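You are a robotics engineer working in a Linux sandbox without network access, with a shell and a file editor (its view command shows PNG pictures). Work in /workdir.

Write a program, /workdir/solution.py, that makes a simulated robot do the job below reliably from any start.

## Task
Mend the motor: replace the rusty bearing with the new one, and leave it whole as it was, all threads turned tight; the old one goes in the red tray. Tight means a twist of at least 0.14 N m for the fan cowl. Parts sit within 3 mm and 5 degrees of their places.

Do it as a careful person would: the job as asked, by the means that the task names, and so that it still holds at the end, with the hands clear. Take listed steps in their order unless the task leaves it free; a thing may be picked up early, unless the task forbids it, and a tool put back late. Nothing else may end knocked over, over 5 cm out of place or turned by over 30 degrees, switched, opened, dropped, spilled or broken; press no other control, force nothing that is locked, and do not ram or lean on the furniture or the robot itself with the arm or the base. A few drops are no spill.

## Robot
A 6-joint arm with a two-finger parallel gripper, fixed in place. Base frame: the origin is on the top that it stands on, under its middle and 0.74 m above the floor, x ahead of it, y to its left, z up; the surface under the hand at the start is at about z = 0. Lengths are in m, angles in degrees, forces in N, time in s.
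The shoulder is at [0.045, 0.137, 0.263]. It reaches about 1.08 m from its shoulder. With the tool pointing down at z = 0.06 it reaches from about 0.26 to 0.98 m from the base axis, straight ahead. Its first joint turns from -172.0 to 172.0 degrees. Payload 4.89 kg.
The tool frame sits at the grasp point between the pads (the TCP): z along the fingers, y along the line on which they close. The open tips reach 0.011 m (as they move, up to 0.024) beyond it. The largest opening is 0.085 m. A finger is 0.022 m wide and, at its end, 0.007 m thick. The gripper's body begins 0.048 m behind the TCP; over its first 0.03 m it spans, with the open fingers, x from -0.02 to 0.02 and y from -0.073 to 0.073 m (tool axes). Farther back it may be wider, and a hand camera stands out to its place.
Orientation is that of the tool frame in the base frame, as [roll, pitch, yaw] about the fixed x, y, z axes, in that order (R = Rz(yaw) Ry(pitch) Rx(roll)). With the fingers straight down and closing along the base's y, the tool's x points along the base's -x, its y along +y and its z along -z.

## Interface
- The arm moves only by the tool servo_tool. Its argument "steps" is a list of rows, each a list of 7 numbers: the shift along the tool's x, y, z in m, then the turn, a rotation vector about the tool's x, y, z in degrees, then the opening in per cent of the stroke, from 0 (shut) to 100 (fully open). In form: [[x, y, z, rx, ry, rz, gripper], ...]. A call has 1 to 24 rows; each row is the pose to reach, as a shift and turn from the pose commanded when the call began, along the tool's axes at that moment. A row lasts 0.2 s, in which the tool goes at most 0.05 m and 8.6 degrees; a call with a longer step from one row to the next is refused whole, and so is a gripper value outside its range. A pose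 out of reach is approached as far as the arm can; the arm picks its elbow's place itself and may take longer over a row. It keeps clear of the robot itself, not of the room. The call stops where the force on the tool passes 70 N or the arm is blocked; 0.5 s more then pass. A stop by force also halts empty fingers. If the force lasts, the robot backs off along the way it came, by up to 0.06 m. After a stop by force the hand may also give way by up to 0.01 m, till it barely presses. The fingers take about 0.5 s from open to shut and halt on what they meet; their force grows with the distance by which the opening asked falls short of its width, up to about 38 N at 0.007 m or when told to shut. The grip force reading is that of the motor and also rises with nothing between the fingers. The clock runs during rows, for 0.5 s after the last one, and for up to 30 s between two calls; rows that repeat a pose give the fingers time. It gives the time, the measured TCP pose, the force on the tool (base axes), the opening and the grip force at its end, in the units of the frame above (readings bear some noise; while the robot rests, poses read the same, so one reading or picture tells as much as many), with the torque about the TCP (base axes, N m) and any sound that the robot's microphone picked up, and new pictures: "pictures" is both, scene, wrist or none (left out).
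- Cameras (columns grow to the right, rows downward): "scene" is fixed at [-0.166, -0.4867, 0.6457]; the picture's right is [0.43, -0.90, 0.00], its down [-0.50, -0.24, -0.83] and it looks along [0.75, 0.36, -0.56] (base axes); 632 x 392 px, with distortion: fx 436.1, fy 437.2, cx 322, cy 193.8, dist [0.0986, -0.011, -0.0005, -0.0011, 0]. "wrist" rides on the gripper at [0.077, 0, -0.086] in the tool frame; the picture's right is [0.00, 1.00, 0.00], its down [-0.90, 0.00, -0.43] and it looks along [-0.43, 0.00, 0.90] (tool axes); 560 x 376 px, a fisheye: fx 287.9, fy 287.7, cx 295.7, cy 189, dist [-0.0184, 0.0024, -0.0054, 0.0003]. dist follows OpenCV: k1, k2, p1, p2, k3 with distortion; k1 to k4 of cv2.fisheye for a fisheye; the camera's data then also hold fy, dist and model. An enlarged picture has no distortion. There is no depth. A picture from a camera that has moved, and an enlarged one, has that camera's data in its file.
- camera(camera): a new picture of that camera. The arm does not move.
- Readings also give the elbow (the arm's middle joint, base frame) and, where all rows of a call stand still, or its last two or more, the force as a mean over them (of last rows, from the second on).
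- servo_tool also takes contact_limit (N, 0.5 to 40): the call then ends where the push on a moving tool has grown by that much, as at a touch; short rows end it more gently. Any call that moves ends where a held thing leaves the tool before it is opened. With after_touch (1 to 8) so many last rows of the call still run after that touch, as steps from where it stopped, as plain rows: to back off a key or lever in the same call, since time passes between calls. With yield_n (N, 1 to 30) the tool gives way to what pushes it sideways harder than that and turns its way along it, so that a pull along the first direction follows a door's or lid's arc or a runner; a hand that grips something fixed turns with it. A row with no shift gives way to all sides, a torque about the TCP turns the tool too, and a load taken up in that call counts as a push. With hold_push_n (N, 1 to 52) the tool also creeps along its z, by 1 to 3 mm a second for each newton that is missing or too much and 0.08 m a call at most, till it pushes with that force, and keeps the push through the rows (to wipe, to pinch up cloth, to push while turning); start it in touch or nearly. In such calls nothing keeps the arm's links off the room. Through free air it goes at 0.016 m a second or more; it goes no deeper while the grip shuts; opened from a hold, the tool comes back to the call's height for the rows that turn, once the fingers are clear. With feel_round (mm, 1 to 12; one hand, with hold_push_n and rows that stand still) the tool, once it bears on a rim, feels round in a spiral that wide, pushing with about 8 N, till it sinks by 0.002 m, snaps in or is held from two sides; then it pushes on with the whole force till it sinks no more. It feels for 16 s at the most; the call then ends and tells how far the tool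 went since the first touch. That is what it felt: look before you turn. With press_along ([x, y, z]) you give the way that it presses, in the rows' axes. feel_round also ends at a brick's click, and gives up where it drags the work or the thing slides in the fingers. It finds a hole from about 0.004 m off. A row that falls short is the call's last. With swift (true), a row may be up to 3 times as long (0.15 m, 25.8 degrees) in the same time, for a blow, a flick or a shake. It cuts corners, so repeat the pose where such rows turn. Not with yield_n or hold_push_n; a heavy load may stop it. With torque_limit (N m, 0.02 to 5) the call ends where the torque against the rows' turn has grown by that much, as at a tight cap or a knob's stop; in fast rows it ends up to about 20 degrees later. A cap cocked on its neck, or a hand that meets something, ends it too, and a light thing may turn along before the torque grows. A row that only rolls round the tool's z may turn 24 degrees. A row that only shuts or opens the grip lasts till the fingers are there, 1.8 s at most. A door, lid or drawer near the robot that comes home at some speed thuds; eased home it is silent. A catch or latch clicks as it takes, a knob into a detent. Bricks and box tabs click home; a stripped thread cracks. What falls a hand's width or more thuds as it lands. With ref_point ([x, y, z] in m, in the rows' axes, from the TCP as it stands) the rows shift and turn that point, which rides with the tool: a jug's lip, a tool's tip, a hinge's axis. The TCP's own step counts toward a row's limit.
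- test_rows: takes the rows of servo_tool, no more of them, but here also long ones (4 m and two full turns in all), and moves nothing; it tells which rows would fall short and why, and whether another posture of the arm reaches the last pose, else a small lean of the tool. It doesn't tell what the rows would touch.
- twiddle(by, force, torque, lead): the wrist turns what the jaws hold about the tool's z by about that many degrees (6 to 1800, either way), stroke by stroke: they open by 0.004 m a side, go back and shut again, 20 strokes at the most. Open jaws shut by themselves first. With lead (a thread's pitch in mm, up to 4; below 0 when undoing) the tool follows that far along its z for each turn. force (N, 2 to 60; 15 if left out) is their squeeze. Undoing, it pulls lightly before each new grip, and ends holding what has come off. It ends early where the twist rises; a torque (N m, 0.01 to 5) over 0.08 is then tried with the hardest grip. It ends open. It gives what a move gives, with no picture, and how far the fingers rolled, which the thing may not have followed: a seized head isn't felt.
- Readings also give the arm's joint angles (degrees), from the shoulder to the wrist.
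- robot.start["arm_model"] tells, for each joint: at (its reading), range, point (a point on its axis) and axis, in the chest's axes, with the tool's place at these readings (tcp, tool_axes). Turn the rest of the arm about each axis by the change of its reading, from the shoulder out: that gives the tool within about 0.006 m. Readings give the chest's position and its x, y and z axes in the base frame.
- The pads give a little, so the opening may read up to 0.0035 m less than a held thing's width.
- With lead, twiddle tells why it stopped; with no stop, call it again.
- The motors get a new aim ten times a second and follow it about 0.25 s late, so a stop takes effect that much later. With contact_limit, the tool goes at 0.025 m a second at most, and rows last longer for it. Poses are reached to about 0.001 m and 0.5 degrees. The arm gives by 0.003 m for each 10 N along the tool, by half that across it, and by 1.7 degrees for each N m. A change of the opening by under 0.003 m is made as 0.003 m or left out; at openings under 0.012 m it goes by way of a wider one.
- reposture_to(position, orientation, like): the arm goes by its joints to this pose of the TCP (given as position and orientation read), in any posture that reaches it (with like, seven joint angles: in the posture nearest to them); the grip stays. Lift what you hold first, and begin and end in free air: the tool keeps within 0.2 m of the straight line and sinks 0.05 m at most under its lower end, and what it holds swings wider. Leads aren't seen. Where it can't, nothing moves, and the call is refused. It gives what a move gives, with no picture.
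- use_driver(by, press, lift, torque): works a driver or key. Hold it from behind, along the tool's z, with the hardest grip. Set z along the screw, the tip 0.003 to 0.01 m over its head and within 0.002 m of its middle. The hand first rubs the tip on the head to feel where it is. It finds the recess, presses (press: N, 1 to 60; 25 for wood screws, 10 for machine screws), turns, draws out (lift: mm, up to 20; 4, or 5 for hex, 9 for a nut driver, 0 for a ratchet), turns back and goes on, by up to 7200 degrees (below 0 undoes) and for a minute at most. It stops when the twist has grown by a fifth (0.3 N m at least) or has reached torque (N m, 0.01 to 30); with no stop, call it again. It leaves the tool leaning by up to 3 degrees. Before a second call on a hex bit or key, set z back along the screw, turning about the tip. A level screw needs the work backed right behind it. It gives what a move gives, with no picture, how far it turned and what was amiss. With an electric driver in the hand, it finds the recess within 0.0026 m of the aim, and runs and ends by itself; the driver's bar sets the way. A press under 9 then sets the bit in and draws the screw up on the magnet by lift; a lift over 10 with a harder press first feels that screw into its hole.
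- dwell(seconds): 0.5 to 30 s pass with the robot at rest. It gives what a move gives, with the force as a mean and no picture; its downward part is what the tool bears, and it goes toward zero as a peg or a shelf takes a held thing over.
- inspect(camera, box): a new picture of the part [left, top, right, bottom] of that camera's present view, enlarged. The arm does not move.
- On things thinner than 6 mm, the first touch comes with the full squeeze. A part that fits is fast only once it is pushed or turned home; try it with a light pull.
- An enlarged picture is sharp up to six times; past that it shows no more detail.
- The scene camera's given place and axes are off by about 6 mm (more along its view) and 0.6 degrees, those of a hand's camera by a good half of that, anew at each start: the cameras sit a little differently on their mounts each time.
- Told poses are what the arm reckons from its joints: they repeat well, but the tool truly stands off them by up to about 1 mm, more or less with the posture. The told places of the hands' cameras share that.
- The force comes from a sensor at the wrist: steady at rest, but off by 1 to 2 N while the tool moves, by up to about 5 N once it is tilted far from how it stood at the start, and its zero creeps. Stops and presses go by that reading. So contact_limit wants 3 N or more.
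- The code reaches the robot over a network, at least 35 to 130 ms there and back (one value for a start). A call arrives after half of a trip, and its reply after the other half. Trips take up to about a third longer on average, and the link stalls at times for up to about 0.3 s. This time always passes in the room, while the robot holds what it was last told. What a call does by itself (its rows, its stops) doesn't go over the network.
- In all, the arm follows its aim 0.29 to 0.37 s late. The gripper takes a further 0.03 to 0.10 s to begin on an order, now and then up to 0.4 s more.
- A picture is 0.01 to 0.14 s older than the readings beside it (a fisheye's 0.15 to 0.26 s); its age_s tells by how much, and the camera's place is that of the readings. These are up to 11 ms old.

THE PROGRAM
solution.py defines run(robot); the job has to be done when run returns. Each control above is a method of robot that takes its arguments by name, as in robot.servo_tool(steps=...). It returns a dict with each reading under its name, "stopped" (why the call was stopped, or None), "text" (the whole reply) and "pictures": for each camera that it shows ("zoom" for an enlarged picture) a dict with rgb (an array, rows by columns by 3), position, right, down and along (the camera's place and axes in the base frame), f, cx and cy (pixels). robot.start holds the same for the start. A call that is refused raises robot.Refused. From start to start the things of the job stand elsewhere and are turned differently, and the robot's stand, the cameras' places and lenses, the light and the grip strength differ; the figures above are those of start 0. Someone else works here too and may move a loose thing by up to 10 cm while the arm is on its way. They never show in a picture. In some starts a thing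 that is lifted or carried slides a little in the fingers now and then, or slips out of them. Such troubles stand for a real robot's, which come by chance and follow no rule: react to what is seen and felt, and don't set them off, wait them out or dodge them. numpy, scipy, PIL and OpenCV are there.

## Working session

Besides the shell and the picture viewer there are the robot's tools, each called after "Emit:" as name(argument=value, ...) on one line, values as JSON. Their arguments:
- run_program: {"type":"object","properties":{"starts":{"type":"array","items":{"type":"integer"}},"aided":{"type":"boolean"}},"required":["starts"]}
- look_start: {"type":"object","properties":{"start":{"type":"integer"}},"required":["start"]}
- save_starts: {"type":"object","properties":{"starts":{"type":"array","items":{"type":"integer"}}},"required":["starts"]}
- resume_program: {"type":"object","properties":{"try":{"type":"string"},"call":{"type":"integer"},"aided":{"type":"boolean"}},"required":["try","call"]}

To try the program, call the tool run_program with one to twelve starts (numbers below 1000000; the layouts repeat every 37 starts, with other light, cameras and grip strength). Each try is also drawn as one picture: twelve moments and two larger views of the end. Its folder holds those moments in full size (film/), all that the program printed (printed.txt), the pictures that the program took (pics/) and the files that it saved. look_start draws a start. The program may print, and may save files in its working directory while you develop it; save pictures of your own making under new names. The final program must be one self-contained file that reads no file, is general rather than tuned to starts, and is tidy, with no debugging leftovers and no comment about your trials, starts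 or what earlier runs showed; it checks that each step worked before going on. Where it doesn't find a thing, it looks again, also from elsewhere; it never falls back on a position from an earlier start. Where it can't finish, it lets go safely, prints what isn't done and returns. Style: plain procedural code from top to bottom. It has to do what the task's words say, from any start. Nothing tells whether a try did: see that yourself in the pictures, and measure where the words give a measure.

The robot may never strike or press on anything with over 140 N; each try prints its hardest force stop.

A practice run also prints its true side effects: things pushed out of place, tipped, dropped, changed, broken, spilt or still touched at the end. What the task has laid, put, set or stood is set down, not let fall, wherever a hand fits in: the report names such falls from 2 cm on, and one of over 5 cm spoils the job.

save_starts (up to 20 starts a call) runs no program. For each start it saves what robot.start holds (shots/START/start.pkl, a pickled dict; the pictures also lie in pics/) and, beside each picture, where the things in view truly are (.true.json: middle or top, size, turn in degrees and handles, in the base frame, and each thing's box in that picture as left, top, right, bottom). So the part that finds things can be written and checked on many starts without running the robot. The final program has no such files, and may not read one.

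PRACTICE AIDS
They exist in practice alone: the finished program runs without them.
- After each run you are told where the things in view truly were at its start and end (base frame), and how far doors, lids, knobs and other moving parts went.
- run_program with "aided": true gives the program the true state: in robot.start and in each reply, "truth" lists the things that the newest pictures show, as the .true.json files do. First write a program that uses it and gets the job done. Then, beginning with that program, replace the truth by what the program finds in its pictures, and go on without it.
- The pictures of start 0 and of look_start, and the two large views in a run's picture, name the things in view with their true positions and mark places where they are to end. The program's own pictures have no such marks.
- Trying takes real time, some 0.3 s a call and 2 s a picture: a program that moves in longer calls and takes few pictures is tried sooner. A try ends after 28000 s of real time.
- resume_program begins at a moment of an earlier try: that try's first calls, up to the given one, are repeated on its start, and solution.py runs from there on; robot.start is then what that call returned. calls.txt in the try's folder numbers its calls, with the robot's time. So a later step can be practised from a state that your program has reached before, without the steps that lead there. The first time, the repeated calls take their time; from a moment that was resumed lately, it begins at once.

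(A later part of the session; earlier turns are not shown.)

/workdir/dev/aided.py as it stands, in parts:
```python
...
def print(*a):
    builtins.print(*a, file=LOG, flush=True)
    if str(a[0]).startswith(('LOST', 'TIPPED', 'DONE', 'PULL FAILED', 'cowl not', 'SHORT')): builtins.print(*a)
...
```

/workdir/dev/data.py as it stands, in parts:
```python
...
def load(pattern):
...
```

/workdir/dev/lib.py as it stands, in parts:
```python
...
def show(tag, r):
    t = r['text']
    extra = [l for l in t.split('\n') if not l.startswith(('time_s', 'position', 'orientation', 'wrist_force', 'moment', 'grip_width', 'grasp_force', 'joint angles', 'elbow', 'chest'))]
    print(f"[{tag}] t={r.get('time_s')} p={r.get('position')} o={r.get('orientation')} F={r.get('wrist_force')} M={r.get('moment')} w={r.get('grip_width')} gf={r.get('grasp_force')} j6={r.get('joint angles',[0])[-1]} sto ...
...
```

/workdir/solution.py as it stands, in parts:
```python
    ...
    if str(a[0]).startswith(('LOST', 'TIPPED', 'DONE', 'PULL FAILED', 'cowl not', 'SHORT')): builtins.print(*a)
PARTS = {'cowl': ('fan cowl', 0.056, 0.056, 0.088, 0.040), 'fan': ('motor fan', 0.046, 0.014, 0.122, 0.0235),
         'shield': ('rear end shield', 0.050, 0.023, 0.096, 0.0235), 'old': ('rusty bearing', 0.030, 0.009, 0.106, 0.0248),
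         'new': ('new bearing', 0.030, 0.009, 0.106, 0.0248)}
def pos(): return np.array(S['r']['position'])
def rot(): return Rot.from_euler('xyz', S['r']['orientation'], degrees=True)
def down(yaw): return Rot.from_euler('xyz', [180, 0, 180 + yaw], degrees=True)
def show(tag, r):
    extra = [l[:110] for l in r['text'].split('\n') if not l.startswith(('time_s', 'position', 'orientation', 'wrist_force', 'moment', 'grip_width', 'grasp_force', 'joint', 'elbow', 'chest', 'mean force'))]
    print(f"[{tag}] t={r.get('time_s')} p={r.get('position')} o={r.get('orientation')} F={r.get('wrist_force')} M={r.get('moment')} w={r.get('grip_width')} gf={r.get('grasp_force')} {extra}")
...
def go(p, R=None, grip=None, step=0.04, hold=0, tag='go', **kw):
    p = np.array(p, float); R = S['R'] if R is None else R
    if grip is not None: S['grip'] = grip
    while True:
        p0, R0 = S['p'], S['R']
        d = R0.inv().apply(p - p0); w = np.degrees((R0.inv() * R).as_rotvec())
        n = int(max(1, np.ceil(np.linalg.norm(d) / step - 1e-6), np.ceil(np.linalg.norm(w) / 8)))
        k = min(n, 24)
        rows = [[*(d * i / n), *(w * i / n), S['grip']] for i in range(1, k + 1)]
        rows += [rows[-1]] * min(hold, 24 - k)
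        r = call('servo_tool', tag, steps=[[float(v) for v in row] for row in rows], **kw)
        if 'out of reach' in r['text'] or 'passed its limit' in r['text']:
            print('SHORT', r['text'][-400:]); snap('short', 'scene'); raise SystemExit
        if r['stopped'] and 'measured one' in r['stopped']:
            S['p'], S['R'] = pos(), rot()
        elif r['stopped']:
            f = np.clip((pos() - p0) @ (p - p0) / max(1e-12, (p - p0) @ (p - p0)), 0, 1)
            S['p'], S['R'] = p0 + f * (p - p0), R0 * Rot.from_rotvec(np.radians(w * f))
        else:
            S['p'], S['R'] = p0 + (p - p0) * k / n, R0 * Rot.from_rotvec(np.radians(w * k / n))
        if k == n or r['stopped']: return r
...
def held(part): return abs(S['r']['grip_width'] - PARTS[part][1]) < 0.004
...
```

View /workdir/pics/m.png

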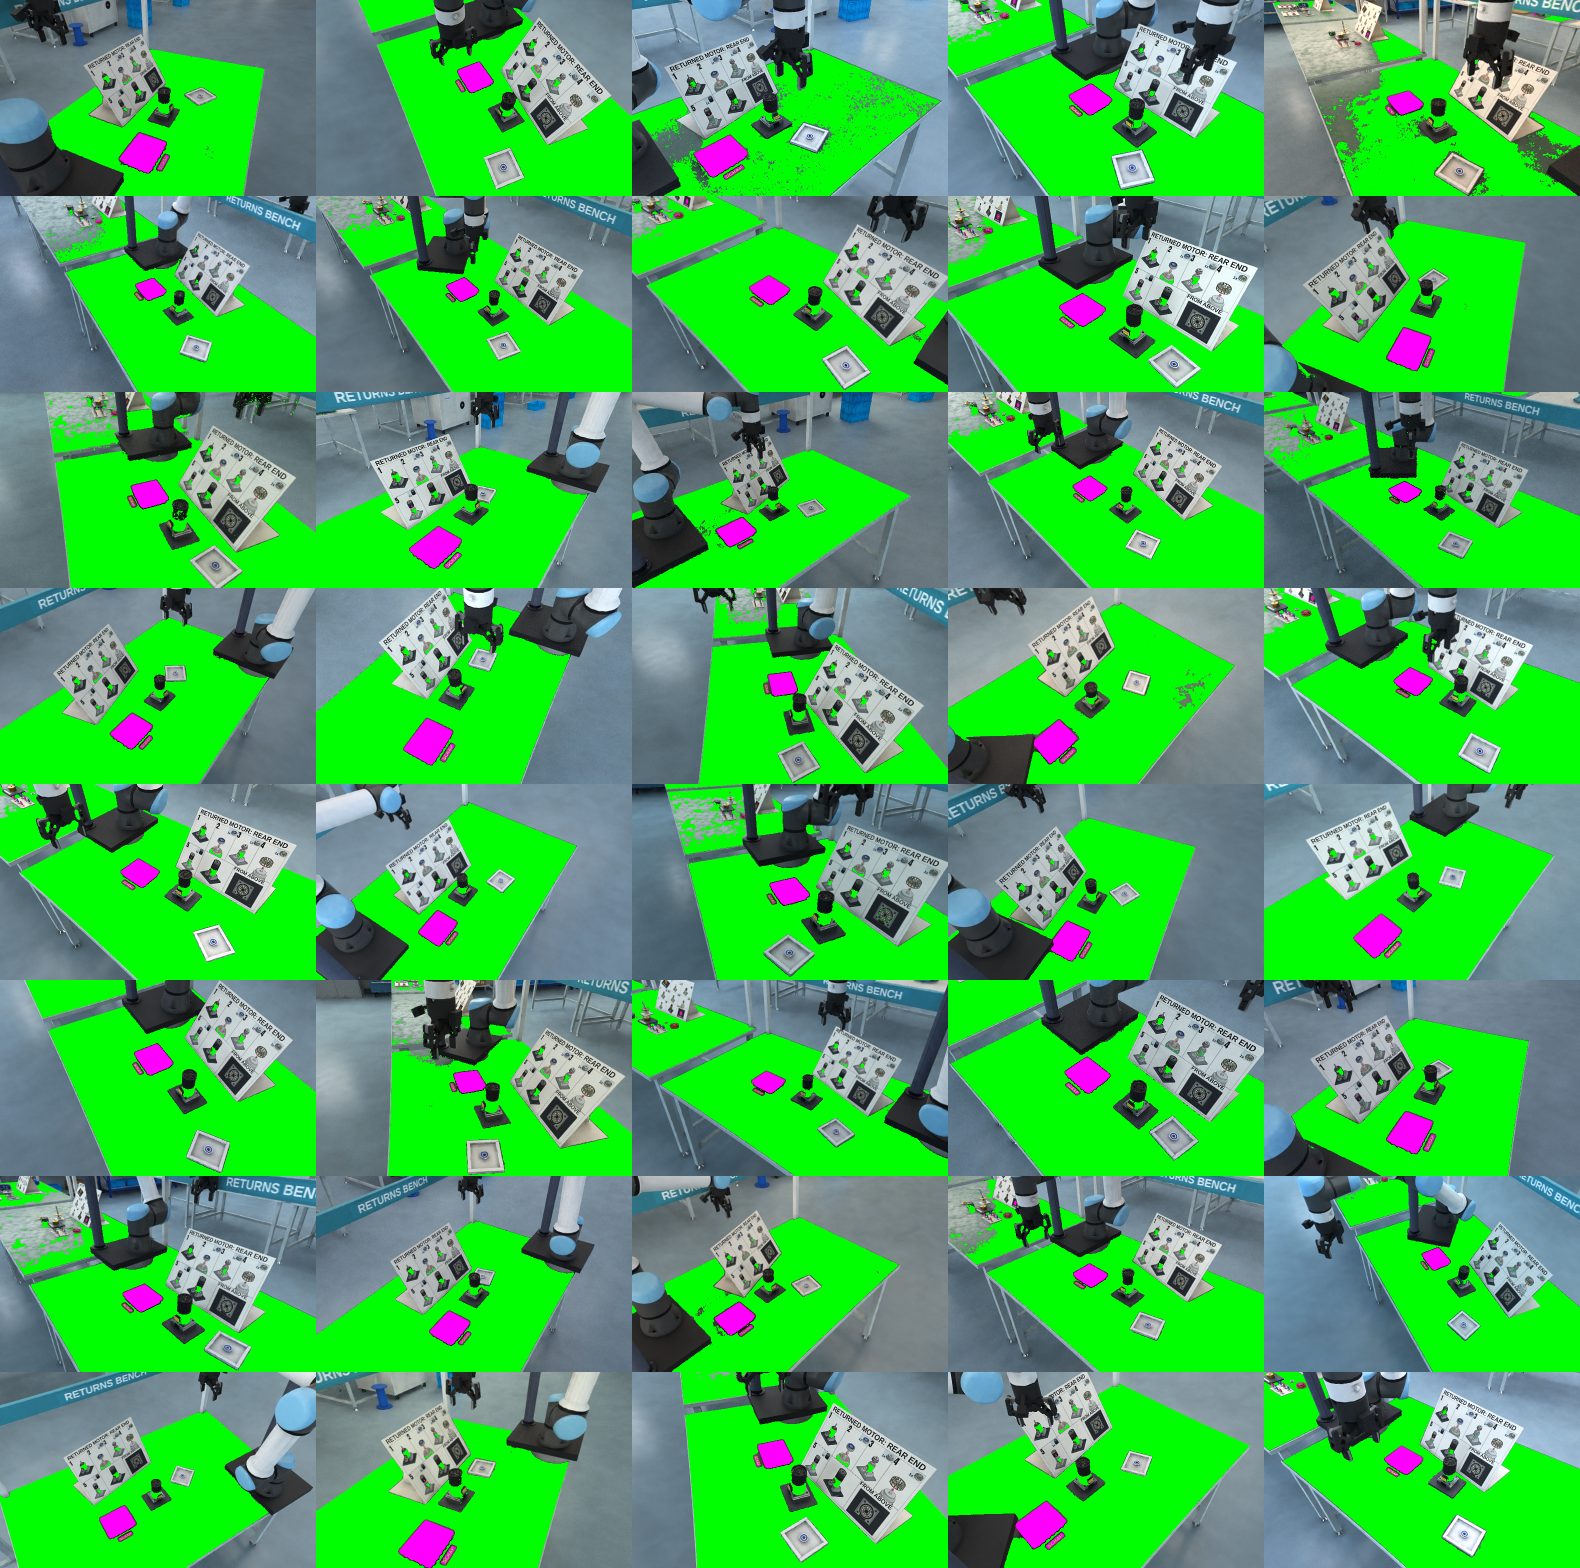

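```bash
cd /workdir; cat runs/0*/printed.txt runs/0*/log.txt | grep -o -i -E "stop=[^N][^\[]*|stopped[^']*|[^']*out of reach[^']*|[^']*would meet[^']*|heard[^']*" | sed -E 's/[-0-9.]+/N/g' | sort | uniq -c | sort -rn | cut -c1-420 | head -30; grep -h -A3 "^\[feel\]" runs/012_start13/log.txt | cut -c1-420 | grep feel; sed -n '/new_loose/,/HOME new/p' runs/012_start9/log.txt | grep -E "press|touch" | sed -E 's/.*p=\[[^,]*, [^,]*, ([0-9.]*)\].*F=\[[^,]*, [^,]*, ([-0-9.]*)\].*/\1:\2/' | tr '\n' ' '; for s in 012_start15 012_start7 012_start13 012_start6 012_start3 012_start8 012_start12; do echo; sed -n '/GAP new/,/HOME new/p' runs/$s/log.txt | grep -E "press|touch" | sed -E 's/.*p=\[[^,]*, [^,]*, 0.([0-9.]*)\].*F=\[[^,]*, [^,]*, ([-0-9]*)\..*/\1:\2/' | tr '\n' ' '; done; python - <<'E'
import pickle
for i in (0,4,14):
    s=pickle.load(open(f'/workdir/shots/{i}/start.pkl','rb')); print(str(s['arm_model'])[:330])
E
```

```text
    122 stopped in row N: the force on the tool changed by as much as was asked; the commanded pose now lies on the r
     32 heard: pop
     27 heard: snap
     26 stopped in row N: it sank and bears again, or is held from two sides; the commanded pose is now the measured o
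     22 stopped in row N: the force on the tool changed by as much as was asked; the commanded pose now lies on the ro
     17 stopped: it has come off its thread and is still held
     16 stopped in row N: the held thing left the tool; the commanded pose is now the measured one
     11 stopped: the twist at the wrist rose to the torque asked for
     11 stopped in row N: the force on the tool changed by as much as was asked; the commanded pose now lies on the row
     11 stop=stopped in row N: the force on the tool changed by as much as was asked; the commanded pose now lies on the row's line, as far along as the tool got 
      8 stopped in row N: the force on the tool passed its limit at N N (the readings are from after the stop); the commanded pose is now the measured one
      3 stopped in row N: the force on the tool passed its limit at N N (the readings are from after the stop); the c
      2 stopped in row N: the force on the tool passed its limit at N N (the readings are from after the stop); the 
      2 stopped
      2 stop=stopped in row N: the held thing left the tool; the commanded pose is now the measured one 
      2 out of reach, approached as far as the arm can: row N (row N: the arm would meet the robot
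      1 stopped in row N: it sank and bears again, or is held from two sides; the commanded pose is now the measured one
      1 stopped None
      1 stop=the twist at the wrist rose to the torque asked for 
      1 stop=stopped in row N: it sank and bears again, or is held from two sides; the commanded pose is now the measured one 
      1 stop=it has come off its thread and is still held 
      1 out of reach, approached as far as the arm can: row N (row N: joint N at its end (N is at the shoulder); short
      1 [go] t=N p=[N, N, N] o=[N, N, N] F=[N, N, N] M=[N, N, N] w=N gf=N ["out of reach, approached as far as the arm can: row N (row N: the arm would meet the robot
[feel] t=244.0 p=[0.4984, -0.2155, 0.1403] o=[179.0, 1.3, 139.1] F=[-0.9, -0.5, 0.7] M=[0.06, -0.03, 0.0] w=0.03 gf=49.5 ['the tool went since the first touch: [-0.0007, 0.0, -0.0041]', 'stopped in row 4: it sank and bears again, or is held from two sides; the commanded pose is now the measured o']
[feel] t=298.5 p=[0.5004, -0.2166, 0.1246] o=[179.9, 0.4, 138.7] F=[-0.3, -0.3, 1.0] M=[0.08, 0.02, 0.0] w=0.05 gf=49.2 ['the tool went since the first touch: [-0.0006, 0.0002, -0.0058]', 'stopped in row 4: it sank and bears again, or is held from two sides; the commanded pose is now the measured o']
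[feel] t=345.4 p=[0.4993, -0.2157, 0.1404] o=[-180.0, 0.0, 138.8] F=[0.5, -1.0, 1.9] M=[0.05, -0.01, -0.03] w=0.0455 gf=48.1 ['the tool went since the first touch: [-0.0007, -0.0002, -0.0141]', 'heard: snap', 'stopped in row 4: it sank and bears again, or is held from two sides; the commanded pose is now the measured o']
0.1499:1.7 0.1499:3.7 0.1499:8.6 0.1499:11.1 0.1496:14.8 0.1488:17.0 0.1485:19.5 0.1471:19.8 0.1457:20.0 0.1436:19.7 0.1423:19.6 0.1409:19.8 0.1396:19.6 0.1387:21.7 0.1387:25.6 0.1387:30.5 0.1386:32.6 0.1386:35.1 0.1386:40.3 0.1386:42.6 0.1386:47.6 0.1386:49.8 0.1386:54.7 
1418:0 1503:0 1503:2 1503:8 1503:10 1502:14 1495:15 1487:17 1467:17 1458:17 1438:17 1426:17 1405:17 1397:18 1396:22 1396:24 1395:29 1395:32 1395:35 1395:39 1395:42 1395:46 1394:49 1394:54 
1446:0 1521:1 1521:3 1521:7 152:10 1517:13 1516:17 1516:19 1507:22 1493:24 1491:27 1483:28 1467:28 1452:27 1437:27 1426:27 1409:27 1393:27 139:30 139:33 139:35 1389:40 1389:42 1389:46 1389:49 1389:54 
1403:0 1485:1 1485:3 1485:8 1485:10 1482:15 1468:15 1457:15 1435:15 1422:15 1407:15 1389:15 1388:18 1388:21 1388:26 1387:29 1387:34 1387:37 1387:42 1386:44 1386:49 1386:52 
1427:0 1517:1 1517:3 1516:8 1516:11 1516:16 1516:18 1513:23 1499:23 1493:26 149:27 1477:27 1456:27 1442:27 1431:27 1412:27 1394:26 1394:31 1394:33 1393:39 1393:41 1393:46 1393:48 1393:53 
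1435:1 1517:1 1517:3 1517:9 1516:12 1516:17 1516:20 1509:23 1498:25 1496:28 149:29 1472:29 145:29 1441:29 1422:29 1406:29 1395:29 1394:33 1394:36 1393:41 1393:45 1391:49 1393:52 
1428:0 1515:0 1515:2 1515:7 1515:10 1515:16 1515:18 1504:22 1494:21 149:26 1475:26 1462:26 1446:26 1431:26 1418:26 1405:26 1393:27 1393:32 1392:35 1392:40 1392:43 1391:48 1391:51 
1408:-1 1492:1 1491:3 1491:8 1491:10 1485:14 1471:15 1459:15 1445:15 1429:15 1412:15 1394:15 139:18 139:22 139:26 139:29 1389:31 1389:37 1389:39 1389:44 1389:47 1389:52 {'at': [6.35, -25.65, 0.0, 119.87, 94.23, 90.01, 6.36], 'range': [[-170.0, 170.0], [-95.0, 112.0], [0.0, 0.0], [2.0, 164.0], [-66.0, 273.0], [-170.0, 170.0], [-175.0, 175.0]], 'point': [[0.06, 0.0, 0.0], [0.0447, 0.1372, 0.0], [0.0447, 0.1372, 0.0], [-0.1236, -0.0134, 0.3832], [0.2649, 0.0299, 0.3543], [0.2509, 0.1561, 0.3543], 
{'at': [-79.13, -6.55, 0.0, 112.58, 106.01, 90.0, -79.07], 'range': [[-170.0, 170.0], [-95.0, 112.0], [0.0, 0.0], [2.0, 164.0], [-66.0, 273.0], [-170.0, 170.0], [-175.0, 175.0]], 'point': [[0.06, 0.0, 0.0], [0.1955, 0.026, 0.0], [0.1955, 0.026, 0.0], [0.0577, 0.0489, 0.4223], [0.1288, -0.3211, 0.314], [0.2535, -0.2971, 0.314], [
{'at': [-94.9, 9.68, 0.0, 84.52, 94.21, 90.03, -94.87], 'range': [[-170.0, 170.0], [-95.0, 112.0], [0.0, 0.0], [2.0, 164.0], [-66.0, 273.0], [-170.0, 170.0], [-175.0, 175.0]], 'point': [[0.06, 0.0, 0.0], [0.1975, -0.0118, 0.0], [0.1975, -0.0118, 0.0], [0.0609, -0.0718, 0.419], [0.0275, -0.4613, 0.3903], [0.154, -0.4721, 0.3903],
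```

```bash
cd /workdir/dev; cat > main.py <<'E'
"""Replace the rusty rear bearing of a small upright motor.

The cowl is unscrewed, the fan, the end shield and the old bearing are pulled off the shaft, and
the motor is built up again round the new bearing. Every part is found by the concentric rings on
its upper face. Lengths are in m, angles in degrees, forces in N.
"""
from collections import namedtuple
from types import SimpleNamespace

import cv2
import numpy as np
from scipy import ndimage
from scipy.optimize import least_squares
from scipy.spatial.transform import Rotation

# seat: height of the part's underside on the motor; reach: TCP above that underside in a grip;
# rings: radii of the circular edges on its upper face; press_gap: opening to press it home with.
Part = namedtuple("Part", "name width height seat reach rings press_gap")
COWL = Part("fan cowl", 0.056, 0.056, 0.088, 0.040, (0.028, 0.0236, 0.0196, 0.01755, 0.01355, 0.01155), None)
FAN = Part("fan", 0.046, 0.014, 0.122, 0.0235, (0.02305, 0.02095, 0.00825, 0.00405), 0.014)
SHIELD = Part("end shield", 0.050, 0.023, 0.096, 0.0235, (0.01945, 0.00575), 0.019)
OLD = Part("rusty bearing", 0.030, 0.009, 0.106, 0.0225, (0.015, 0.01245, 0.0077, 0.005), None)
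NEW = Part("new bearing", 0.030, 0.009, 0.106, 0.0245, (0.0144, 0.0124, 0.00755, 0.0057), 0.014)

SHAFT_TIP = 0.138
COWL_TOP = COWL.seat + COWL.height
COWL_TWIST = 0.25
TRAY_FLOOR = 0.004
SIGN_DISTANCE = 0.43  # the sign over the bench's back edge hangs this far behind the motor
CARRY_HEIGHT, SURVEY_HEIGHT, SIGN_CLEARANCE = 0.21, 0.36, 0.58

STROKE = 0.085
FINGERTIP = 0.0242  # the nearly shut fingers end this far beyond the TCP
BASE_AXIS = np.array([0.06, 0.0])
SHOULDER_OFFSET = 0.1335
UP = np.array([0.0, 0.0, 1.0])
TRIES = 5

arm = SimpleNamespace()  # the robot, its last reading and the pose commanded to it
bench = SimpleNamespace()  # what has been found on the bench so far


class Unfinished(Exception):
    """The job cannot go on."""


class Retry(Exception):
    """The part is not where or as it should be and has to be taken afresh."""


# ---------------------------------------------------------------- pictures

def project(pic, points):
    """Pixels of points of the base frame."""
    axes = np.array([pic["right"], pic["down"], pic["along"]])
    local = (np.asarray(points, float) - pic["position"]) @ axes.T
    x, y = np.moveaxis(local[..., :2] / np.maximum(local[..., 2:], 1e-6), -1, 0)
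    radius = np.maximum(np.hypot(x, y), 1e-9)
    if pic.get("model") == "fisheye":
        angle = np.arctan(radius)
        scale = angle * np.polyval([*pic["dist"][::-1], 1], angle**2) / radius
        u, v = x * scale, y * scale
    else:
        k1, k2, p1, p2, k3 = pic.get("dist", [0] * 5)
        scale = np.polyval([k3, k2, k1, 1], radius**2)
        u = x * scale + 2 * p1 * x * y + p2 * (radius**2 + 2 * x * x)
        v = y * scale + 2 * p2 * x * y + p1 * (radius**2 + 2 * y * y)
    pixels = np.stack([pic["cx"] + pic["f"] * u, pic["cy"] + pic.get("fy", pic["f"]) * v], -1)
    return np.where((radius < 1.6)[..., None], pixels, -9.0)


def colours(pic, points):
    """Colours seen at an array of points; NaN outside the picture."""
    pixels = project(pic, points).astype(np.float32)
    rgb = cv2.remap(pic["rgb"].astype(np.float32), pixels.reshape(len(pixels), -1, 2), None,
                    cv2.INTER_LINEAR, borderValue=(np.nan,) * 3)
    return rgb.reshape(*pixels.shape[:-1], 3)


def smoothed(pic):
    return dict(pic, rgb=cv2.GaussianBlur(pic["rgb"], (5, 5), 0.9))


def is_green(rgb):
    red, green, blue = np.moveaxis(rgb, -1, 0)
    return (green**2 > 1.25 * (red + 2) * (blue + 2)) & (green > 0.93 * np.maximum(red, blue))


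def is_red(rgb):
    red, green, blue = np.moveaxis(rgb, -1, 0)
    return (red > 1.7 * np.maximum(green, blue) + 8) & (green < 1.35 * blue + 6)


def level_grid(centre, span, pitch):
    ticks = np.arange(-int(span / pitch), int(span / pitch) + 1) * pitch
    x, y = np.meshgrid(ticks, ticks, indexing="ij")
    return np.stack([x, y, np.zeros_like(x)], -1) + centre


def circle(radius, count=72):
    angles = np.linspace(0, 2 * np.pi, count, endpoint=False)
    return radius * np.stack([np.cos(angles), np.sin(angles), np.zeros(count)], -1)


def peaks(scores, grid, count, apart):
    """The best points of a scored grid, as (score, point), at some distance from each other."""
    found = []
    for _ in range(count):
        found.append((scores.max(), grid.reshape(-1, 3)[scores.argmax()]))
        scores = np.where(np.linalg.norm(grid - found[-1][1], axis=-1) < apart, 0, scores)
    return found


def motor_candidates(pic):
    """Places where a black cylinder seems to stand over a dark plate on the green bench."""
    pic = smoothed(pic)
    grid = level_grid(np.zeros(3), 0.85, 0.005)
    toward = (pic["position"] - grid) * [1, 1, 0]
    toward /= np.linalg.norm(toward, axis=-1, keepdims=True) + 1e-9
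    across = np.cross(UP, toward)
    level = np.median(pic["rgb"][is_green(pic["rgb"].astype(float))][:, 1])

    def sample(offsets):
        return np.stack([colours(pic, grid + a * toward + b * across + z * UP) for a, b, z in offsets])

    def dark(rgb, limit):
        return ((rgb.max(-1) < limit * level) & ~is_green(rgb)).mean(0)

    cowl = sample([(0, b, z) for b in (-0.02, 0, 0.02) for z in (0.095, 0.115, 0.135)])
    beside = sample([(0, -0.04, 0.12), (0, 0.04, 0.12), (-0.04, 0, COWL_TOP)])
    plate = sample([p + 0.01 * UP for p in circle(0.046, 8) if p[0] > -0.01])
    around = sample([p for p in circle(0.1, 16) if p[0] > -0.01])
    scores = 2 * dark(cowl, 0.75) + 1 - dark(beside, 0.75) + dark(plate, 1.3) + is_green(around).mean(0)
    in_reach = np.abs(np.linalg.norm(grid, axis=-1) - 0.58) < 0.27
    return [point[:2] for _, point in peaks(ndimage.gaussian_filter(scores, 1) * in_reach, grid, 3, 0.08)]


def red_tray(pic, near, span):
    """Middle of the largest broad red patch, or None."""
    grid = level_grid([*near, 0.02], span, 0.002)
    red = ndimage.binary_fill_holes(is_red(colours(smoothed(pic), grid)))
    labels, count = ndimage.label(ndimage.binary_opening(red, iterations=10))
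    if not count:
        return None
    patch = labels == 1 + np.bincount(labels.ravel())[1:].argmax()
    return grid[patch].mean(0)[:2] if patch.sum() * 0.002**2 > 0.004 else None


def ring_scores(pic, radii, centre, span, pitch):
    """For each point of a level grid, how well edges run round it at the given radii (up to 1)."""
    grid = level_grid(centre, span + max(radii), pitch)
    view = cv2.GaussianBlur(np.log(colours(pic, grid) + 12), (5, 5), 0.9)
    slope = np.nan_to_num(np.gradient(view, axis=0) + 1j * np.gradient(view, axis=1))
    edges = (slope**2).sum(-1) / ((np.abs(slope) ** 2).sum(-1) + 0.006)
    offsets = level_grid(np.zeros(3), max(radii) + 2 * pitch, pitch) @ [1, 1j, 0]
    bands = [np.clip(1 - np.abs(np.abs(offsets) - radius) / pitch, 0, 1) for radius in radii]
    kernel = np.mean([band / band.sum() for band in bands], 0) * np.exp(2j * np.angle(offsets))
    scores = cv2.filter2D(edges.real, -1, kernel.real) + cv2.filter2D(edges.imag, -1, kernel.imag)
    return np.where(np.abs(grid - centre).max(-1) <= span, scores, 0), grid


def fit_rings(pic, radii, centre):
    """Fit concentric circles to the edges near them: centre, normal and share of them seen."""
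    spokes = np.tile(circle(1.0), (len(radii), 1))
    sizes = np.repeat(radii, len(spokes) // len(radii))
    first = np.array([*centre, 0, 0])

    def lean(pose):
        return Rotation.from_rotvec([*pose[3:], 0])

    def misfit(pose, rays, wanted):
        normal = lean(pose).apply(UP)
        hits = rays * ((pose[:3] - pic["position"]) @ normal / (rays @ normal))[:, None] + pic["position"]
        prior = (pose - first) * [0.02, 0.02, 0.02, 0.002, 0.002]
        return np.r_[np.linalg.norm(hits - pose[:3], axis=1) - wanted, prior]

    pose = first
    for window in (0.0014, 0.001, 0.0007):
        lengths = sizes[:, None] + np.arange(-window, window, 0.00005)
        lines = pose[:3] + lean(pose).apply(spokes)[:, None] * lengths[..., None]
        profile = cv2.GaussianBlur(np.log(colours(pic, lines) + 12), (9, 1), 2)
        contrast = np.nan_to_num(np.linalg.norm(profile[:, 8:] - profile[:, :-8], axis=-1))
        edge = contrast.argmax(1)
        sharp = (contrast.max(1) > 0.06) & (edge > 0) & (edge < contrast.shape[1] - 1)
        rays = lines[np.arange(len(lines)), edge + 4][sharp] - pic["position"]
        fit = least_squares(misfit, pose, args=(rays, sizes[sharp]), loss="cauchy", f_scale=0.00015,
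                            x_scale=[0.001] * 3 + [0.03] * 2)
        pose = fit.x
    return pose[:3], lean(pose).apply(UP), (np.abs(fit.fun[:-5]) < 0.0003).sum() / len(sizes)


def colour_fits(pic, part, top):
    """Tell apart the parts whose rings are alike."""
    red, green, blue = np.median(np.nan_to_num(colours(pic, top + circle(0.01))), 0)
    if part is SHIELD:
        return green > 70 and blue < 1.5 * red and green < 1.3 * red
    if part in (OLD, NEW):
        return (blue > 1.35 * max(red, green)) == (part is NEW)
    return True


def face_in(pic, part, guess, span, rises):
    """Middle and normal of a part's upper face near a guess, tried at several heights; or None."""
    trials = [ring_scores(pic, part.rings, guess + rise * UP, span, 0.0005) for rise in rises]
    score, centre = max((peaks(scores, grid, 1, 0)[0] for scores, grid in trials), key=lambda peak: peak[0])
    top, normal, share = fit_rings(pic, part.rings, centre)
    if score < 0.3 or share < 0.55 or not colour_fits(pic, part, top):
        return None
    return SimpleNamespace(top=top, normal=normal, tilt=np.degrees(np.arccos(normal[2])))


# ---------------------------------------------------------------- the arm

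def call(control, **arguments):
    arm.reading = getattr(arm.robot, control)(**arguments)
    arm.snapped |= "snap" in arm.reading["text"]
    return arm.reading


def measured_place():
    return np.array(arm.reading["position"], float)


def measured_turn():
    return Rotation.from_euler("xyz", arm.reading["orientation"], degrees=True)


def adopt_measured_pose():
    arm.place, arm.turn = measured_place(), measured_turn()


def push():
    """Force with which the hand presses down."""
    return arm.reading["wrist_force"][2]


def first_joint(place):
    x, y = place[:2] - BASE_AXIS
    return np.degrees(np.arctan2(y, x) - np.arcsin(min(1, SHOULDER_OFFSET / np.hypot(x, y))))


def pointing_down(place, roll):
    """The fingers straight down at a place, with the last joint at the given angle."""
    return Rotation.from_euler("xyz", [180, 0, 180 + first_joint(place) - roll], degrees=True)


def camera_toward(place, way):
    """The fingers straight down, the camera on the given side as far as the last joint allows."""
    roll = first_joint(place) - np.degrees(np.arctan2(-way[1], -way[0]))
    return pointing_down(place, np.clip((roll + 180) % 360 - 180, -150, 150))


def path_to(place, turn):
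    """Shift and swing to a pose in the tool's axes, rolling the way round that the wrist can."""
    swing = (arm.turn.inv() * turn).as_rotvec(degrees=True)
    roll = arm.reading["joint angles"][-1] + swing[2] + first_joint(place) - first_joint(arm.place)
    if abs(roll) > 180 and abs(swing[2]) > 20:
        swing *= 1 - 360 / np.linalg.norm(swing)
    return arm.turn.inv().apply(place - arm.place), swing


def move(place=None, turn=None, step=0.04, **options):
    """Go straight to a pose and let the arm settle; return whether a touch ended the move."""
    place = arm.place if place is None else np.array(place, float)
    turn = arm.turn if turn is None else turn
    for _ in range(20):
        shift, swing = path_to(place, turn)
        count = int(max(1, np.ceil(np.linalg.norm(shift) / step - 0.01), np.ceil(np.linalg.norm(swing) / 8)))
        shares = np.minimum(np.arange(1, min(count + 2, 22) + 1) / count, 1)
        rows = [[*(share * shift).tolist(), *(share * swing).tolist(), arm.opening] for share in shares]
        reading = call("servo_tool", steps=rows, **options)
        stop, way, done = reading["stopped"] or "", arm.turn.apply(shift), shares[-1]
        if "measured one" in stop:
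            adopt_measured_pose()
        else:
            if stop:
                done = np.clip((measured_place() - arm.place) @ way / (way @ way + 1e-12), 0, 1)
            arm.place = arm.place + done * way
            arm.turn = arm.turn * Rotation.from_rotvec(done * swing, degrees=True)
        if "out of reach" in reading["text"] or "passed its limit" in stop or "blocked" in stop:
            adopt_measured_pose()
            raise Unfinished("the arm cannot go where it has to")
        if arm.held and abs(reading["grip_width"] - arm.held.width) > 0.005:
            arm.held = None
            raise Retry("it slipped out of the fingers")
        if "left the tool" not in stop and (stop or done == 1):
            return bool(stop)
    raise Unfinished("a move does not come to its end")


def at_height(z):
    return np.array([*arm.place[:2], z])


def rise(z, step=0.02):
    if arm.place[2] < z:
        move(at_height(z), step=step)


def lower(z, step=0.005):
    """Go down feeling for a touch; return whether there was one."""
    return move(at_height(z), step=step, contact_limit=4)


def open_to(width):
    arm.opening = float(min(100, 100 * width / STROKE))
    arm.held = None
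    move()


def go_over(xy, z, turn=None):
    """Cross at a safe height and come down to z over a place."""
    height = max(z, CARRY_HEIGHT, arm.place[2])
    turn = working_turn(xy) if turn is None else turn
    if np.linalg.norm(xy - arm.place[:2]) < 0.02 and (arm.turn.inv() * turn).magnitude() < 0.2:
        height = max(z, arm.place[2])
    rise(height)
    move([*xy, height], turn)
    if np.linalg.norm(measured_place() - arm.place) > 0.0012 or (measured_turn().inv() * turn).magnitude() > 0.012:
        adopt_measured_pose()
        move([*xy, height], turn)
    if height > z + 0.001 and move([*xy, z], step=0.01, contact_limit=6):
        rise(CARRY_HEIGHT)
        raise Retry("something is in the way")


def working_turn(xy):
    """Keep the camera's side of the hand away from the leaflet, or from the motor when beside it."""
    outward = xy - bench.motor
    return camera_toward(xy, outward if 0.02 < np.linalg.norm(outward) < 0.16 else bench.front)


def reachable(place, turn):
    shift, swing = path_to(np.array(place), turn)
    reply = arm.robot.test_rows(steps=[[*shift.tolist(), *swing.tolist(), arm.opening]])
    return "short" not in reply["text"]


# ---------------------------------------------------------------- looking

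def corrected(pic):
    return dict(pic, position=pic["position"] + measured_turn().apply(arm.camera_error))


def wrist_picture():
    return corrected(arm.robot.camera(camera="wrist")["pictures"]["wrist"])


def close_up(point, radius):
    """An enlarged wrist picture of the surroundings of a point."""
    start = arm.robot.start
    lens = start["pictures"]["wrist"]
    since = measured_turn() * Rotation.from_euler("xyz", start["orientation"], degrees=True).inv()
    lens = dict(lens, position=measured_place() + since.apply(lens["position"] - start["position"]),
                **{axis: since.apply(lens[axis]) for axis in ("right", "down", "along")})
    size = np.array(lens["rgb"].shape[1::-1])
    half = int(np.clip(lens["f"] * radius / np.linalg.norm(point - lens["position"]), 20, size.min() / 2))
    middle = np.clip(project(lens, point), half, size - half).astype(int)
    reply = arm.robot.inspect(camera="wrist", box=[*(middle - half).tolist(), *(middle + half).tolist()])
    return corrected(reply["pictures"]["zoom"])


def look_at(part, guess, span=0.012, rises=(-0.005, 0, 0.005)):
    """The part's upper face as a close-up shows it near a guess, or None."""
    guess = np.array(guess, float)
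    return face_in(close_up(guess, part.width / 2 + span + 0.005), part, guess, span, rises)


def look_on_motor(part):
    """The part's upper face if the part is on the shaft, at its seat or above it."""
    top = part.seat + part.height
    go_over(bench.motor, max(0.19, top + 0.06))
    face = look_at(part, [*bench.motor, top + 0.008], rises=np.arange(-0.008, 0.013, 0.004))
    return face if face and np.linalg.norm(face.top[:2] - bench.motor) < 0.005 else None


def look_in_hand(part):
    """The upper face of the part between the fingers."""
    guess = measured_place() + (part.height - part.reach) * UP
    return look_at(part, guess, 0.008, (-0.008, -0.004, 0, 0.004))


def look_around(part):
    """The part's upper face if it lies anywhere in the wrist camera's view."""
    below = np.array([*arm.place[:2], part.height + 0.002])
    scores, grid = ring_scores(wrist_picture(), part.rings, below, 0.33, 0.001)
    for score, point in peaks(scores, grid, 3, 0.02):
        face = score > 0.33 and look_at(part, point)
        if face:
            return face
    return None


def viewpoints(near):
    """Go to ever more places from which the bench round a point can be seen."""
    go_over(near, CARRY_HEIGHT + 0.02)
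    yield
    along = np.array([-bench.front[1], bench.front[0]])
    for xy in (bench.motor, *(bench.motor + 0.15 * bench.front + side * along for side in (0.25, -0.25))):
        if 0.35 < np.linalg.norm(xy - BASE_AXIS) < 0.8:
            for roll in (-120, 0, 120):
                go_over(xy, SURVEY_HEIGHT, pointing_down(xy, roll))
                yield


def search_bench(part):
    for _ in viewpoints(bench.seen.get(part, bench.motor)):
        face = look_around(part)
        if face:
            bench.seen[part] = face.top[:2]
            return face
    raise Unfinished(f"the {part.name} is nowhere to be seen standing upright")


def find_tray():
    """Stand over the red tray and note its middle."""
    for _ in viewpoints(bench.tray):
        for _ in range(3):
            middle = red_tray(wrist_picture(), arm.place[:2], 0.35)
            if middle is None:
                break
            bench.tray = middle
            if np.linalg.norm(middle - arm.place[:2]) < 0.03:
                return
            go_over(middle, CARRY_HEIGHT + 0.02)
    raise Unfinished("the red tray is nowhere to be seen")


def free_spot():
    """A place on the bare bench in front of the motor with room for a part and the fingers."""
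    along = np.array([-bench.front[1], bench.front[0]])
    for side in (0, 0.12, -0.12):
        xy = bench.motor + 0.23 * bench.front + side * along
        if not 0.35 < np.linalg.norm(xy - BASE_AXIS) < 0.85:
            continue
        go_over(xy, CARRY_HEIGHT + 0.02)
        grid = level_grid([*xy, 0], 0.3, 0.004)
        bare = ndimage.median_filter(is_green(colours(smoothed(wrist_picture()), grid)), 3)
        room = 0.004 * ndimage.distance_transform_edt(np.pad(bare, 1))[1:-1, 1:-1]
        offsets = grid[..., :2] - bench.motor
        distance = np.linalg.norm(offsets, axis=-1)
        usable = (room > 0.06) & (distance > 0.21) & (offsets @ bench.front > 0.12)
        usable &= np.abs(np.linalg.norm(grid[..., :2] - BASE_AXIS, axis=-1) - 0.6) < 0.23
        if usable.any():
            return peaks((1 + np.minimum(room, 0.08) - 0.2 * distance) * usable, grid, 1, 0)[0][1][:2]
    raise Unfinished("there is no free place on the bench")


# ---------------------------------------------------------------- finding the motor

def approach(xy):
    """Bring the hand from its start to high over a place, round the sign if it is in between."""
    behind = (xy - arm.place[:2]) @ bench.front - SIGN_DISTANCE
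    way = [np.array([*xy, max(arm.place[2], SURVEY_HEIGHT)])]
    if behind > 0:
        aside = arm.place[:2] - max(0, 0.16 - behind) * bench.front
        way = [[*aside, arm.place[2]], [*aside, SIGN_CLEARANCE], [*xy, SIGN_CLEARANCE]]
    for place in way:
        if move(place, step=0.02, contact_limit=8):
            raise Unfinished("the way to the motor is blocked")


def calibrate(guess):
    """Find the motor's axis and the wrist camera's offset from three views of the cowl."""
    blocks, tops = [], []
    for roll in (120, 0, -120):
        go_over(guess, CARRY_HEIGHT, pointing_down(guess, roll))
        face = look_at(COWL, [*guess, COWL_TOP], 0.016, (-0.008, -0.004, 0, 0.004, 0.008))
        if not face:
            return False
        blocks.append(np.hstack([-measured_turn().as_matrix(), np.eye(3)[:, :2]]))
        tops.append(face.top - COWL_TOP * UP)
    blocks, tops = np.vstack(blocks), np.concatenate(tops)
    answer = np.linalg.lstsq(blocks, tops, rcond=None)[0]
    if np.abs(blocks @ answer - tops).max() > 0.0015:
        return False
    arm.camera_error += answer[:3]
    bench.motor = answer[3:]
    return True


def find_motor():
    """Pick the motor and the red tray out of the scene picture, then measure from close by."""
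    for attempt in range(3):
        scene = arm.robot.camera(camera="scene")["pictures"]["scene"]
        for guess in motor_candidates(scene):
            bench.tray = red_tray(scene, guess, 0.35)
            if bench.tray is None:
                continue
            x, y = (guess - bench.tray) / np.linalg.norm(guess - bench.tray)
            bench.motor, bench.front = guess, np.array([y, -x])
            approach(guess)
            go_over(guess, SURVEY_HEIGHT - 0.04, pointing_down(guess, 120))
            face = look_at(COWL, [*guess, COWL_TOP], 0.06, (-0.007, 0, 0.007))
            if face and calibrate(face.top[:2]):
                return
            rise(SURVEY_HEIGHT)
        move(at_height(0.45 + 0.08 * attempt), step=0.02, contact_limit=8)
    raise Unfinished("the motor is nowhere to be seen")


# ---------------------------------------------------------------- handling the parts

def grasp(part, face):
    """Lower the open fingers round a part, see that it is still there and shut them."""
    open_to(part.width + 0.025)
    go_over(face.top[:2], max(arm.place[2] - 0.002, face.top[2] + 0.04))
    touched = lower(face.top[2] - part.height + part.reach, step=0.004)
    there = look_at(part, face.top, 0.008, (0,))
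    if touched or not there or np.linalg.norm(there.top - face.top) > 0.004:
        raise Retry("it is not between the fingers")
    open_to(0)
    if abs(arm.reading["grip_width"] - part.width) > 0.004:
        raise Retry("the fingers did not get hold of it")
    arm.held = part


def unscrew():
    for _ in range(3):
        reading = call("twiddle", by=-1440, lead=-2, force=30, torque=0.6)
        adopt_measured_pose()
        if "still held" in reading["text"]:
            return
    arm.held = None
    raise Retry("it does not come off its thread")


def pull_off():
    """Draw the held part up until it no longer clings to the motor."""
    start = measured_place()[2]
    while push() < -3 or measured_place()[2] < start + 0.004:
        if push() < -50 or arm.place[2] > start + 0.05:
            raise Retry("it is stuck")
        move(arm.place + 0.003 * UP, step=0.0015)


def take(part):
    """Get a part into the hand, from the motor or from wherever it lies."""
    open_to(STROKE)
    face = part in bench.on_motor and look_on_motor(part)
    if face:
        grasp(part, face._replace(top=face.top) if False else SimpleNamespace(top=np.array([*bench.motor, face.top[2]])))
        if part is COWL:
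            unscrew()
        else:
            pull_off()
        rise(SHAFT_TIP + part.reach + 0.015, step=0.005)
    else:
        bench.on_motor.discard(part)
        face = search_bench(part)
        go_over(face.top[:2], face.top[2] + 0.06)
        face = look_at(part, face.top)
        if not face:
            raise Retry("it is no longer where it was")
        grasp(part, face)
    rise(CARRY_HEIGHT)


def set_down(part, xy, floor, turn=None):
    """Stand the held part at a place and note where it is."""
    bench.seen[part] = xy
    go_over(xy, floor + part.reach + 0.03, turn)
    if not lower(floor + part.reach - 0.008, step=0.002):
        raise Retry("nothing bears it")
    bench.on_motor.discard(part)
    open_to(part.width + 0.015)
    rise(floor + part.height + 0.06)


def park(part):
    spot = free_spot()
    set_down(part, spot, 0)
    if not look_at(part, [*spot, part.height]):
        raise Retry("it does not stand where it was put")


def scrap(part):
    """Lay the held part in the red tray, leaning the hand where the robot's base is in the way."""
    find_tray()
    outward = np.r_[bench.tray, 0] / np.linalg.norm(bench.tray)
    for lean, shift in ((0, 0), (10, 0.01), (20, 0.015), (30, 0.02)):
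        xy = bench.tray + shift * outward[:2]
        turn = Rotation.from_rotvec(lean * np.cross(UP, outward), degrees=True) * working_turn(xy)
        if reachable([*xy, TRAY_FLOOR + part.reach - 0.01], turn):
            break
    else:
        raise Unfinished("the red tray is out of reach")
    set_down(part, xy, TRAY_FLOOR, turn)
    if not in_tray(part):
        raise Retry("it does not lie in the red tray")


def in_tray(part):
    find_tray()
    face = look_at(part, [*bench.tray, TRAY_FLOOR + part.height], 0.05, (0,))
    return bool(face) and face.top[2] < TRAY_FLOOR + part.height + 0.01


def put_on_shaft(part):
    """Line the held part up with the shaft and lower it until it bears just above its seat."""
    bench.on_motor.add(part)
    go_over(bench.motor, SHAFT_TIP + part.reach + 0.02)
    face = look_in_hand(part)
    if not face or face.tilt > 6:
        park(part)
        raise Retry("it sits askew in the fingers")
    underside = face.top - part.height * face.normal - measured_place()
    move([*(bench.motor - underside[:2]), arm.place[2]])
    seated = part.seat - underside[2]
    lower(seated - 0.003, step=0.003)
    if measured_place()[2] > seated + 0.0045:
        move(hold_push_n=14, feel_round=3)
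    if measured_place()[2] > seated + (0.018 if part is NEW else 0.007):
        rise(CARRY_HEIGHT, step=0.005)
        park(part)
        raise Retry("it does not go onto the shaft")


def press_home(part):
    """Press a part down the shaft with the fingertips, one on either side of the shaft."""
    home = part.seat + part.height + FINGERTIP
    open_to(part.width + 0.015)
    go_over(bench.motor, SHAFT_TIP + FINGERTIP + 0.012)
    open_to(part.press_gap)
    lower(home - 0.004, step=0.003)
    if measured_place()[2] > home + (0.018 if part is NEW else 0.007):
        raise Retry("it stands too high to be pressed")
    while not (arm.snapped and part is not NEW) and arm.place[2] > home - 0.03:
        if push() > (42 if part is NEW and measured_place()[2] < home + 0.0015 else 52):
            break
        arm.opening = 100 * arm.reading["grip_width"] / STROKE
        move(arm.place - 0.002 * UP, step=0.001)
    gap = measured_place()[2] - home
    rise(measured_place()[2] + 0.003, step=0.005)
    rise(CARRY_HEIGHT - 0.02)
    if gap > 0.002 or not (arm.snapped or part is NEW):
        raise Retry("it did not go home")


def screw_on(part):
    """Turn the held cowl onto its thread, then try that it bears the twist."""
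    for _ in range(2):
        reading = call("twiddle", by=1440, lead=2, force=30, torque=COWL_TWIST)
        if "rose" in reading["text"]:
            break
    adopt_measured_pose()
    open_to(0)
    for _ in range(12):
        move(turn=arm.turn * Rotation.from_rotvec([0, 0, 0.7], degrees=True))
        twist = arm.reading["moment"][2]
        if twist > 0.8 * COWL_TWIST:
            break
    open_to(STROKE)
    if twist < 0.8 * COWL_TWIST:
        raise Retry("it does not turn tight")


def refit(part):
    arm.snapped = False
    put_on_shaft(part)
    if part is COWL:
        screw_on(part)
    else:
        press_home(part)
    open_to(STROKE)
    face = look_on_motor(part)
    if not face or face.tilt > 4 or face.top[2] > part.seat + part.height + 0.003:
        raise Retry("it does not sit in its place")


def relax():
    """Take the strain off the arm, open the fingers and lift them clear."""
    arm.held = None
    move(measured_place())
    open_to(min(STROKE, arm.reading["grip_width"] + 0.015))
    rise(CARRY_HEIGHT, step=0.01)


def handle(part, deliver):
    """Take a part and deliver it, beginning afresh whenever that goes wrong."""
    for _ in range(TRIES):
        try:
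            if arm.held is not part:
                take(part)
            return deliver(part)
        except Retry as trouble:
            reason = f"{part.name}: {trouble}"
            print(reason)
            if arm.held is None or arm.place[2] < CARRY_HEIGHT - 0.001:
                relax()
    raise Unfinished(reason)


def let_go_safely():
    try:
        if arm.held:
            rise(CARRY_HEIGHT, step=0.005)
            set_down(arm.held, free_spot(), 0)
        relax()
    except (Unfinished, Retry, arm.robot.Refused) as trouble:
        print(f"The hand could not be cleared: {trouble}.")


def run(robot):
    vars(arm).update(robot=robot, reading=robot.start, opening=100.0, held=None, snapped=False,
                     camera_error=np.zeros(3))
    vars(bench).update(on_motor={COWL, FAN, SHIELD, OLD}, seen={})
    adopt_measured_pose()
    steps = [(COWL, park), (FAN, park), (SHIELD, park), (OLD, scrap),
             (NEW, refit), (SHIELD, refit), (FAN, refit), (COWL, refit)]
    try:
        find_motor()
        search_bench(NEW)
        while steps:
            handle(*steps[0])
            steps.pop(0)
        steps.append((OLD, scrap))
        if not in_tray(OLD):
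            handle(OLD, scrap)
        rise(SURVEY_HEIGHT)
        print("The motor is mended and the rusty bearing lies in the red tray.")
    except (Unfinished, Retry, robot.Refused) as trouble:
        let_go_safely()
        print(f"Stopped: {trouble}. Not done:", ", ".join(f"{do.__name__} the {part.name}" for part, do in steps))
E
python - <<'E'
s=open('main.py').read()
s=s.replace("face._replace(top=face.top) if False else SimpleNamespace(top=np.array([*bench.motor, face.top[2]]))","np.array([*bench.motor, face.top[2]])")
s=s.replace("        grasp(part, face)\n","        grasp(part, face.top)\n")
a=s.index("def grasp(part, face):"); b=s.index("def unscrew")
s=s[:a]+s[a:b].replace("(part, face):","(part, top):").replace("face.top","top")+s[b:]
open('main.py','w').write(s)
E
cat > wrap.py <<'E'


# ======== development wrapper
import pickle as _pk, builtins as _b, traceback as _tb, sys as _sys
_LOG = open('log.txt', 'w')
def _log(*a): _b.print(*a, file=_LOG, flush=True)
def print(*a):
    _log('PRINT', *a); _b.print(*a)
_T = {}
class _Robot:
    def __init__(s, r): s.r = r; s.start = r.start; s.Refused = r.Refused; s.n = 0
    def __getattr__(s, name):
        def f(**kw):
            s.n += 1
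            who = '>'.join([x.name for x in _tb.extract_stack()[:-1] if x.name not in ('call', 'move', 'run', 'handle', '<module>') and x.name in globals()][-3:])
            try: r = getattr(s.r, name)(**kw)
            except s.Refused as e:
                _log(s.n, who, name, 'REFUSED', e); raise
            extra = [l[:130] for l in r['text'].split('\n') if not l.startswith(('time_s', 'position', 'orientation', 'wrist_force', 'moment', 'grip_width', 'grasp_force', 'joint', 'elbow', 'chest', 'mean force'))]
            if name in ('camera', 'inspect'):
                pic = list(r['pictures'].values())[0]
                _pk.dump(dict(pic, tcp=measured_place(), ori=arm.reading['orientation'], err=arm.camera_error.copy(), truth=r.get('truth')), open(f'{s.n:03d}.pkl', 'wb'))
                _log(s.n, who, name)
            elif name == 'test_rows': _log(s.n, who, name, r['text'])
            else: _log(s.n, who, f"t={r.get('time_s')} p={r.get('position')} o={r.get('orientation')} F={r.get('wrist_force')} Mz={r['moment'][2]} w={r.get('grip_width')} j6={r['joint angles'][-1]}", ' | '.join(extra))
            for t in r.get('truth') or []:
                if 'centre' in t:
                    o = _T.get(t['name'])
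                    if o is None or np.abs(np.array(o['centre']) - t['centre']).max() > 0.0015 or abs(o['tilt'] - t['tilt']) > 1:
                        _log('      true', t['name'], t['centre'], 'tilt', t['tilt']); _T[t['name']] = t
            return r
        return f
_fit, _face = fit_rings, face_in
def fit_rings(*a):
    r = _fit(*a); _T['share'] = r[2]; _T['top'] = r[0]; return r
def face_in(pic, part, guess, span, rises):
    f = _face(pic, part, guess, span, rises)
    _log('      face', part.name, _T['top'].round(4), 'share', round(_T['share'], 2), 'tilt', f and round(f.tilt, 1), 'OK' if f else 'NONE')
    return f
_run = run
def run(robot):
    np.set_printoptions(suppress=True)
    try: _run(_Robot(robot))
    except Exception:
        _log(_tb.format_exc()); raise
    _log('motor', getattr(bench, 'motor', None), 'err', arm.camera_error)
E
cat > mk.sh <<'E'
#!/bin/bash
cat /workdir/dev/main.py /workdir/dev/wrap.py > /workdir/solution.py; python -m py_compile /workdir/solution.py
E
chmod +x mk.sh; ./mk.sh; grep -n "def grasp" -A14 main.py
```

```text
504:def grasp(part, top):
505-    """Lower the open fingers round a part, see that it is still there and shut them."""
506-    open_to(part.width + 0.025)
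507-    go_over(top[:2], max(arm.place[2] - 0.002, top[2] + 0.04))
508-    touched = lower(top[2] - part.height + part.reach, step=0.004)
509-    there = look_at(part, top, 0.008, (0,))
510-    if touched or not there or np.linalg.norm(there.top - top) > 0.004:
511-        raise Retry("it is not between the fingers")
512-    open_to(0)
513-    if abs(arm.reading["grip_width"] - part.width) > 0.004:
514-        raise Retry("the fingers did not get hold of it")
515-    arm.held = part
516-
517-
518-def unscrew():
```

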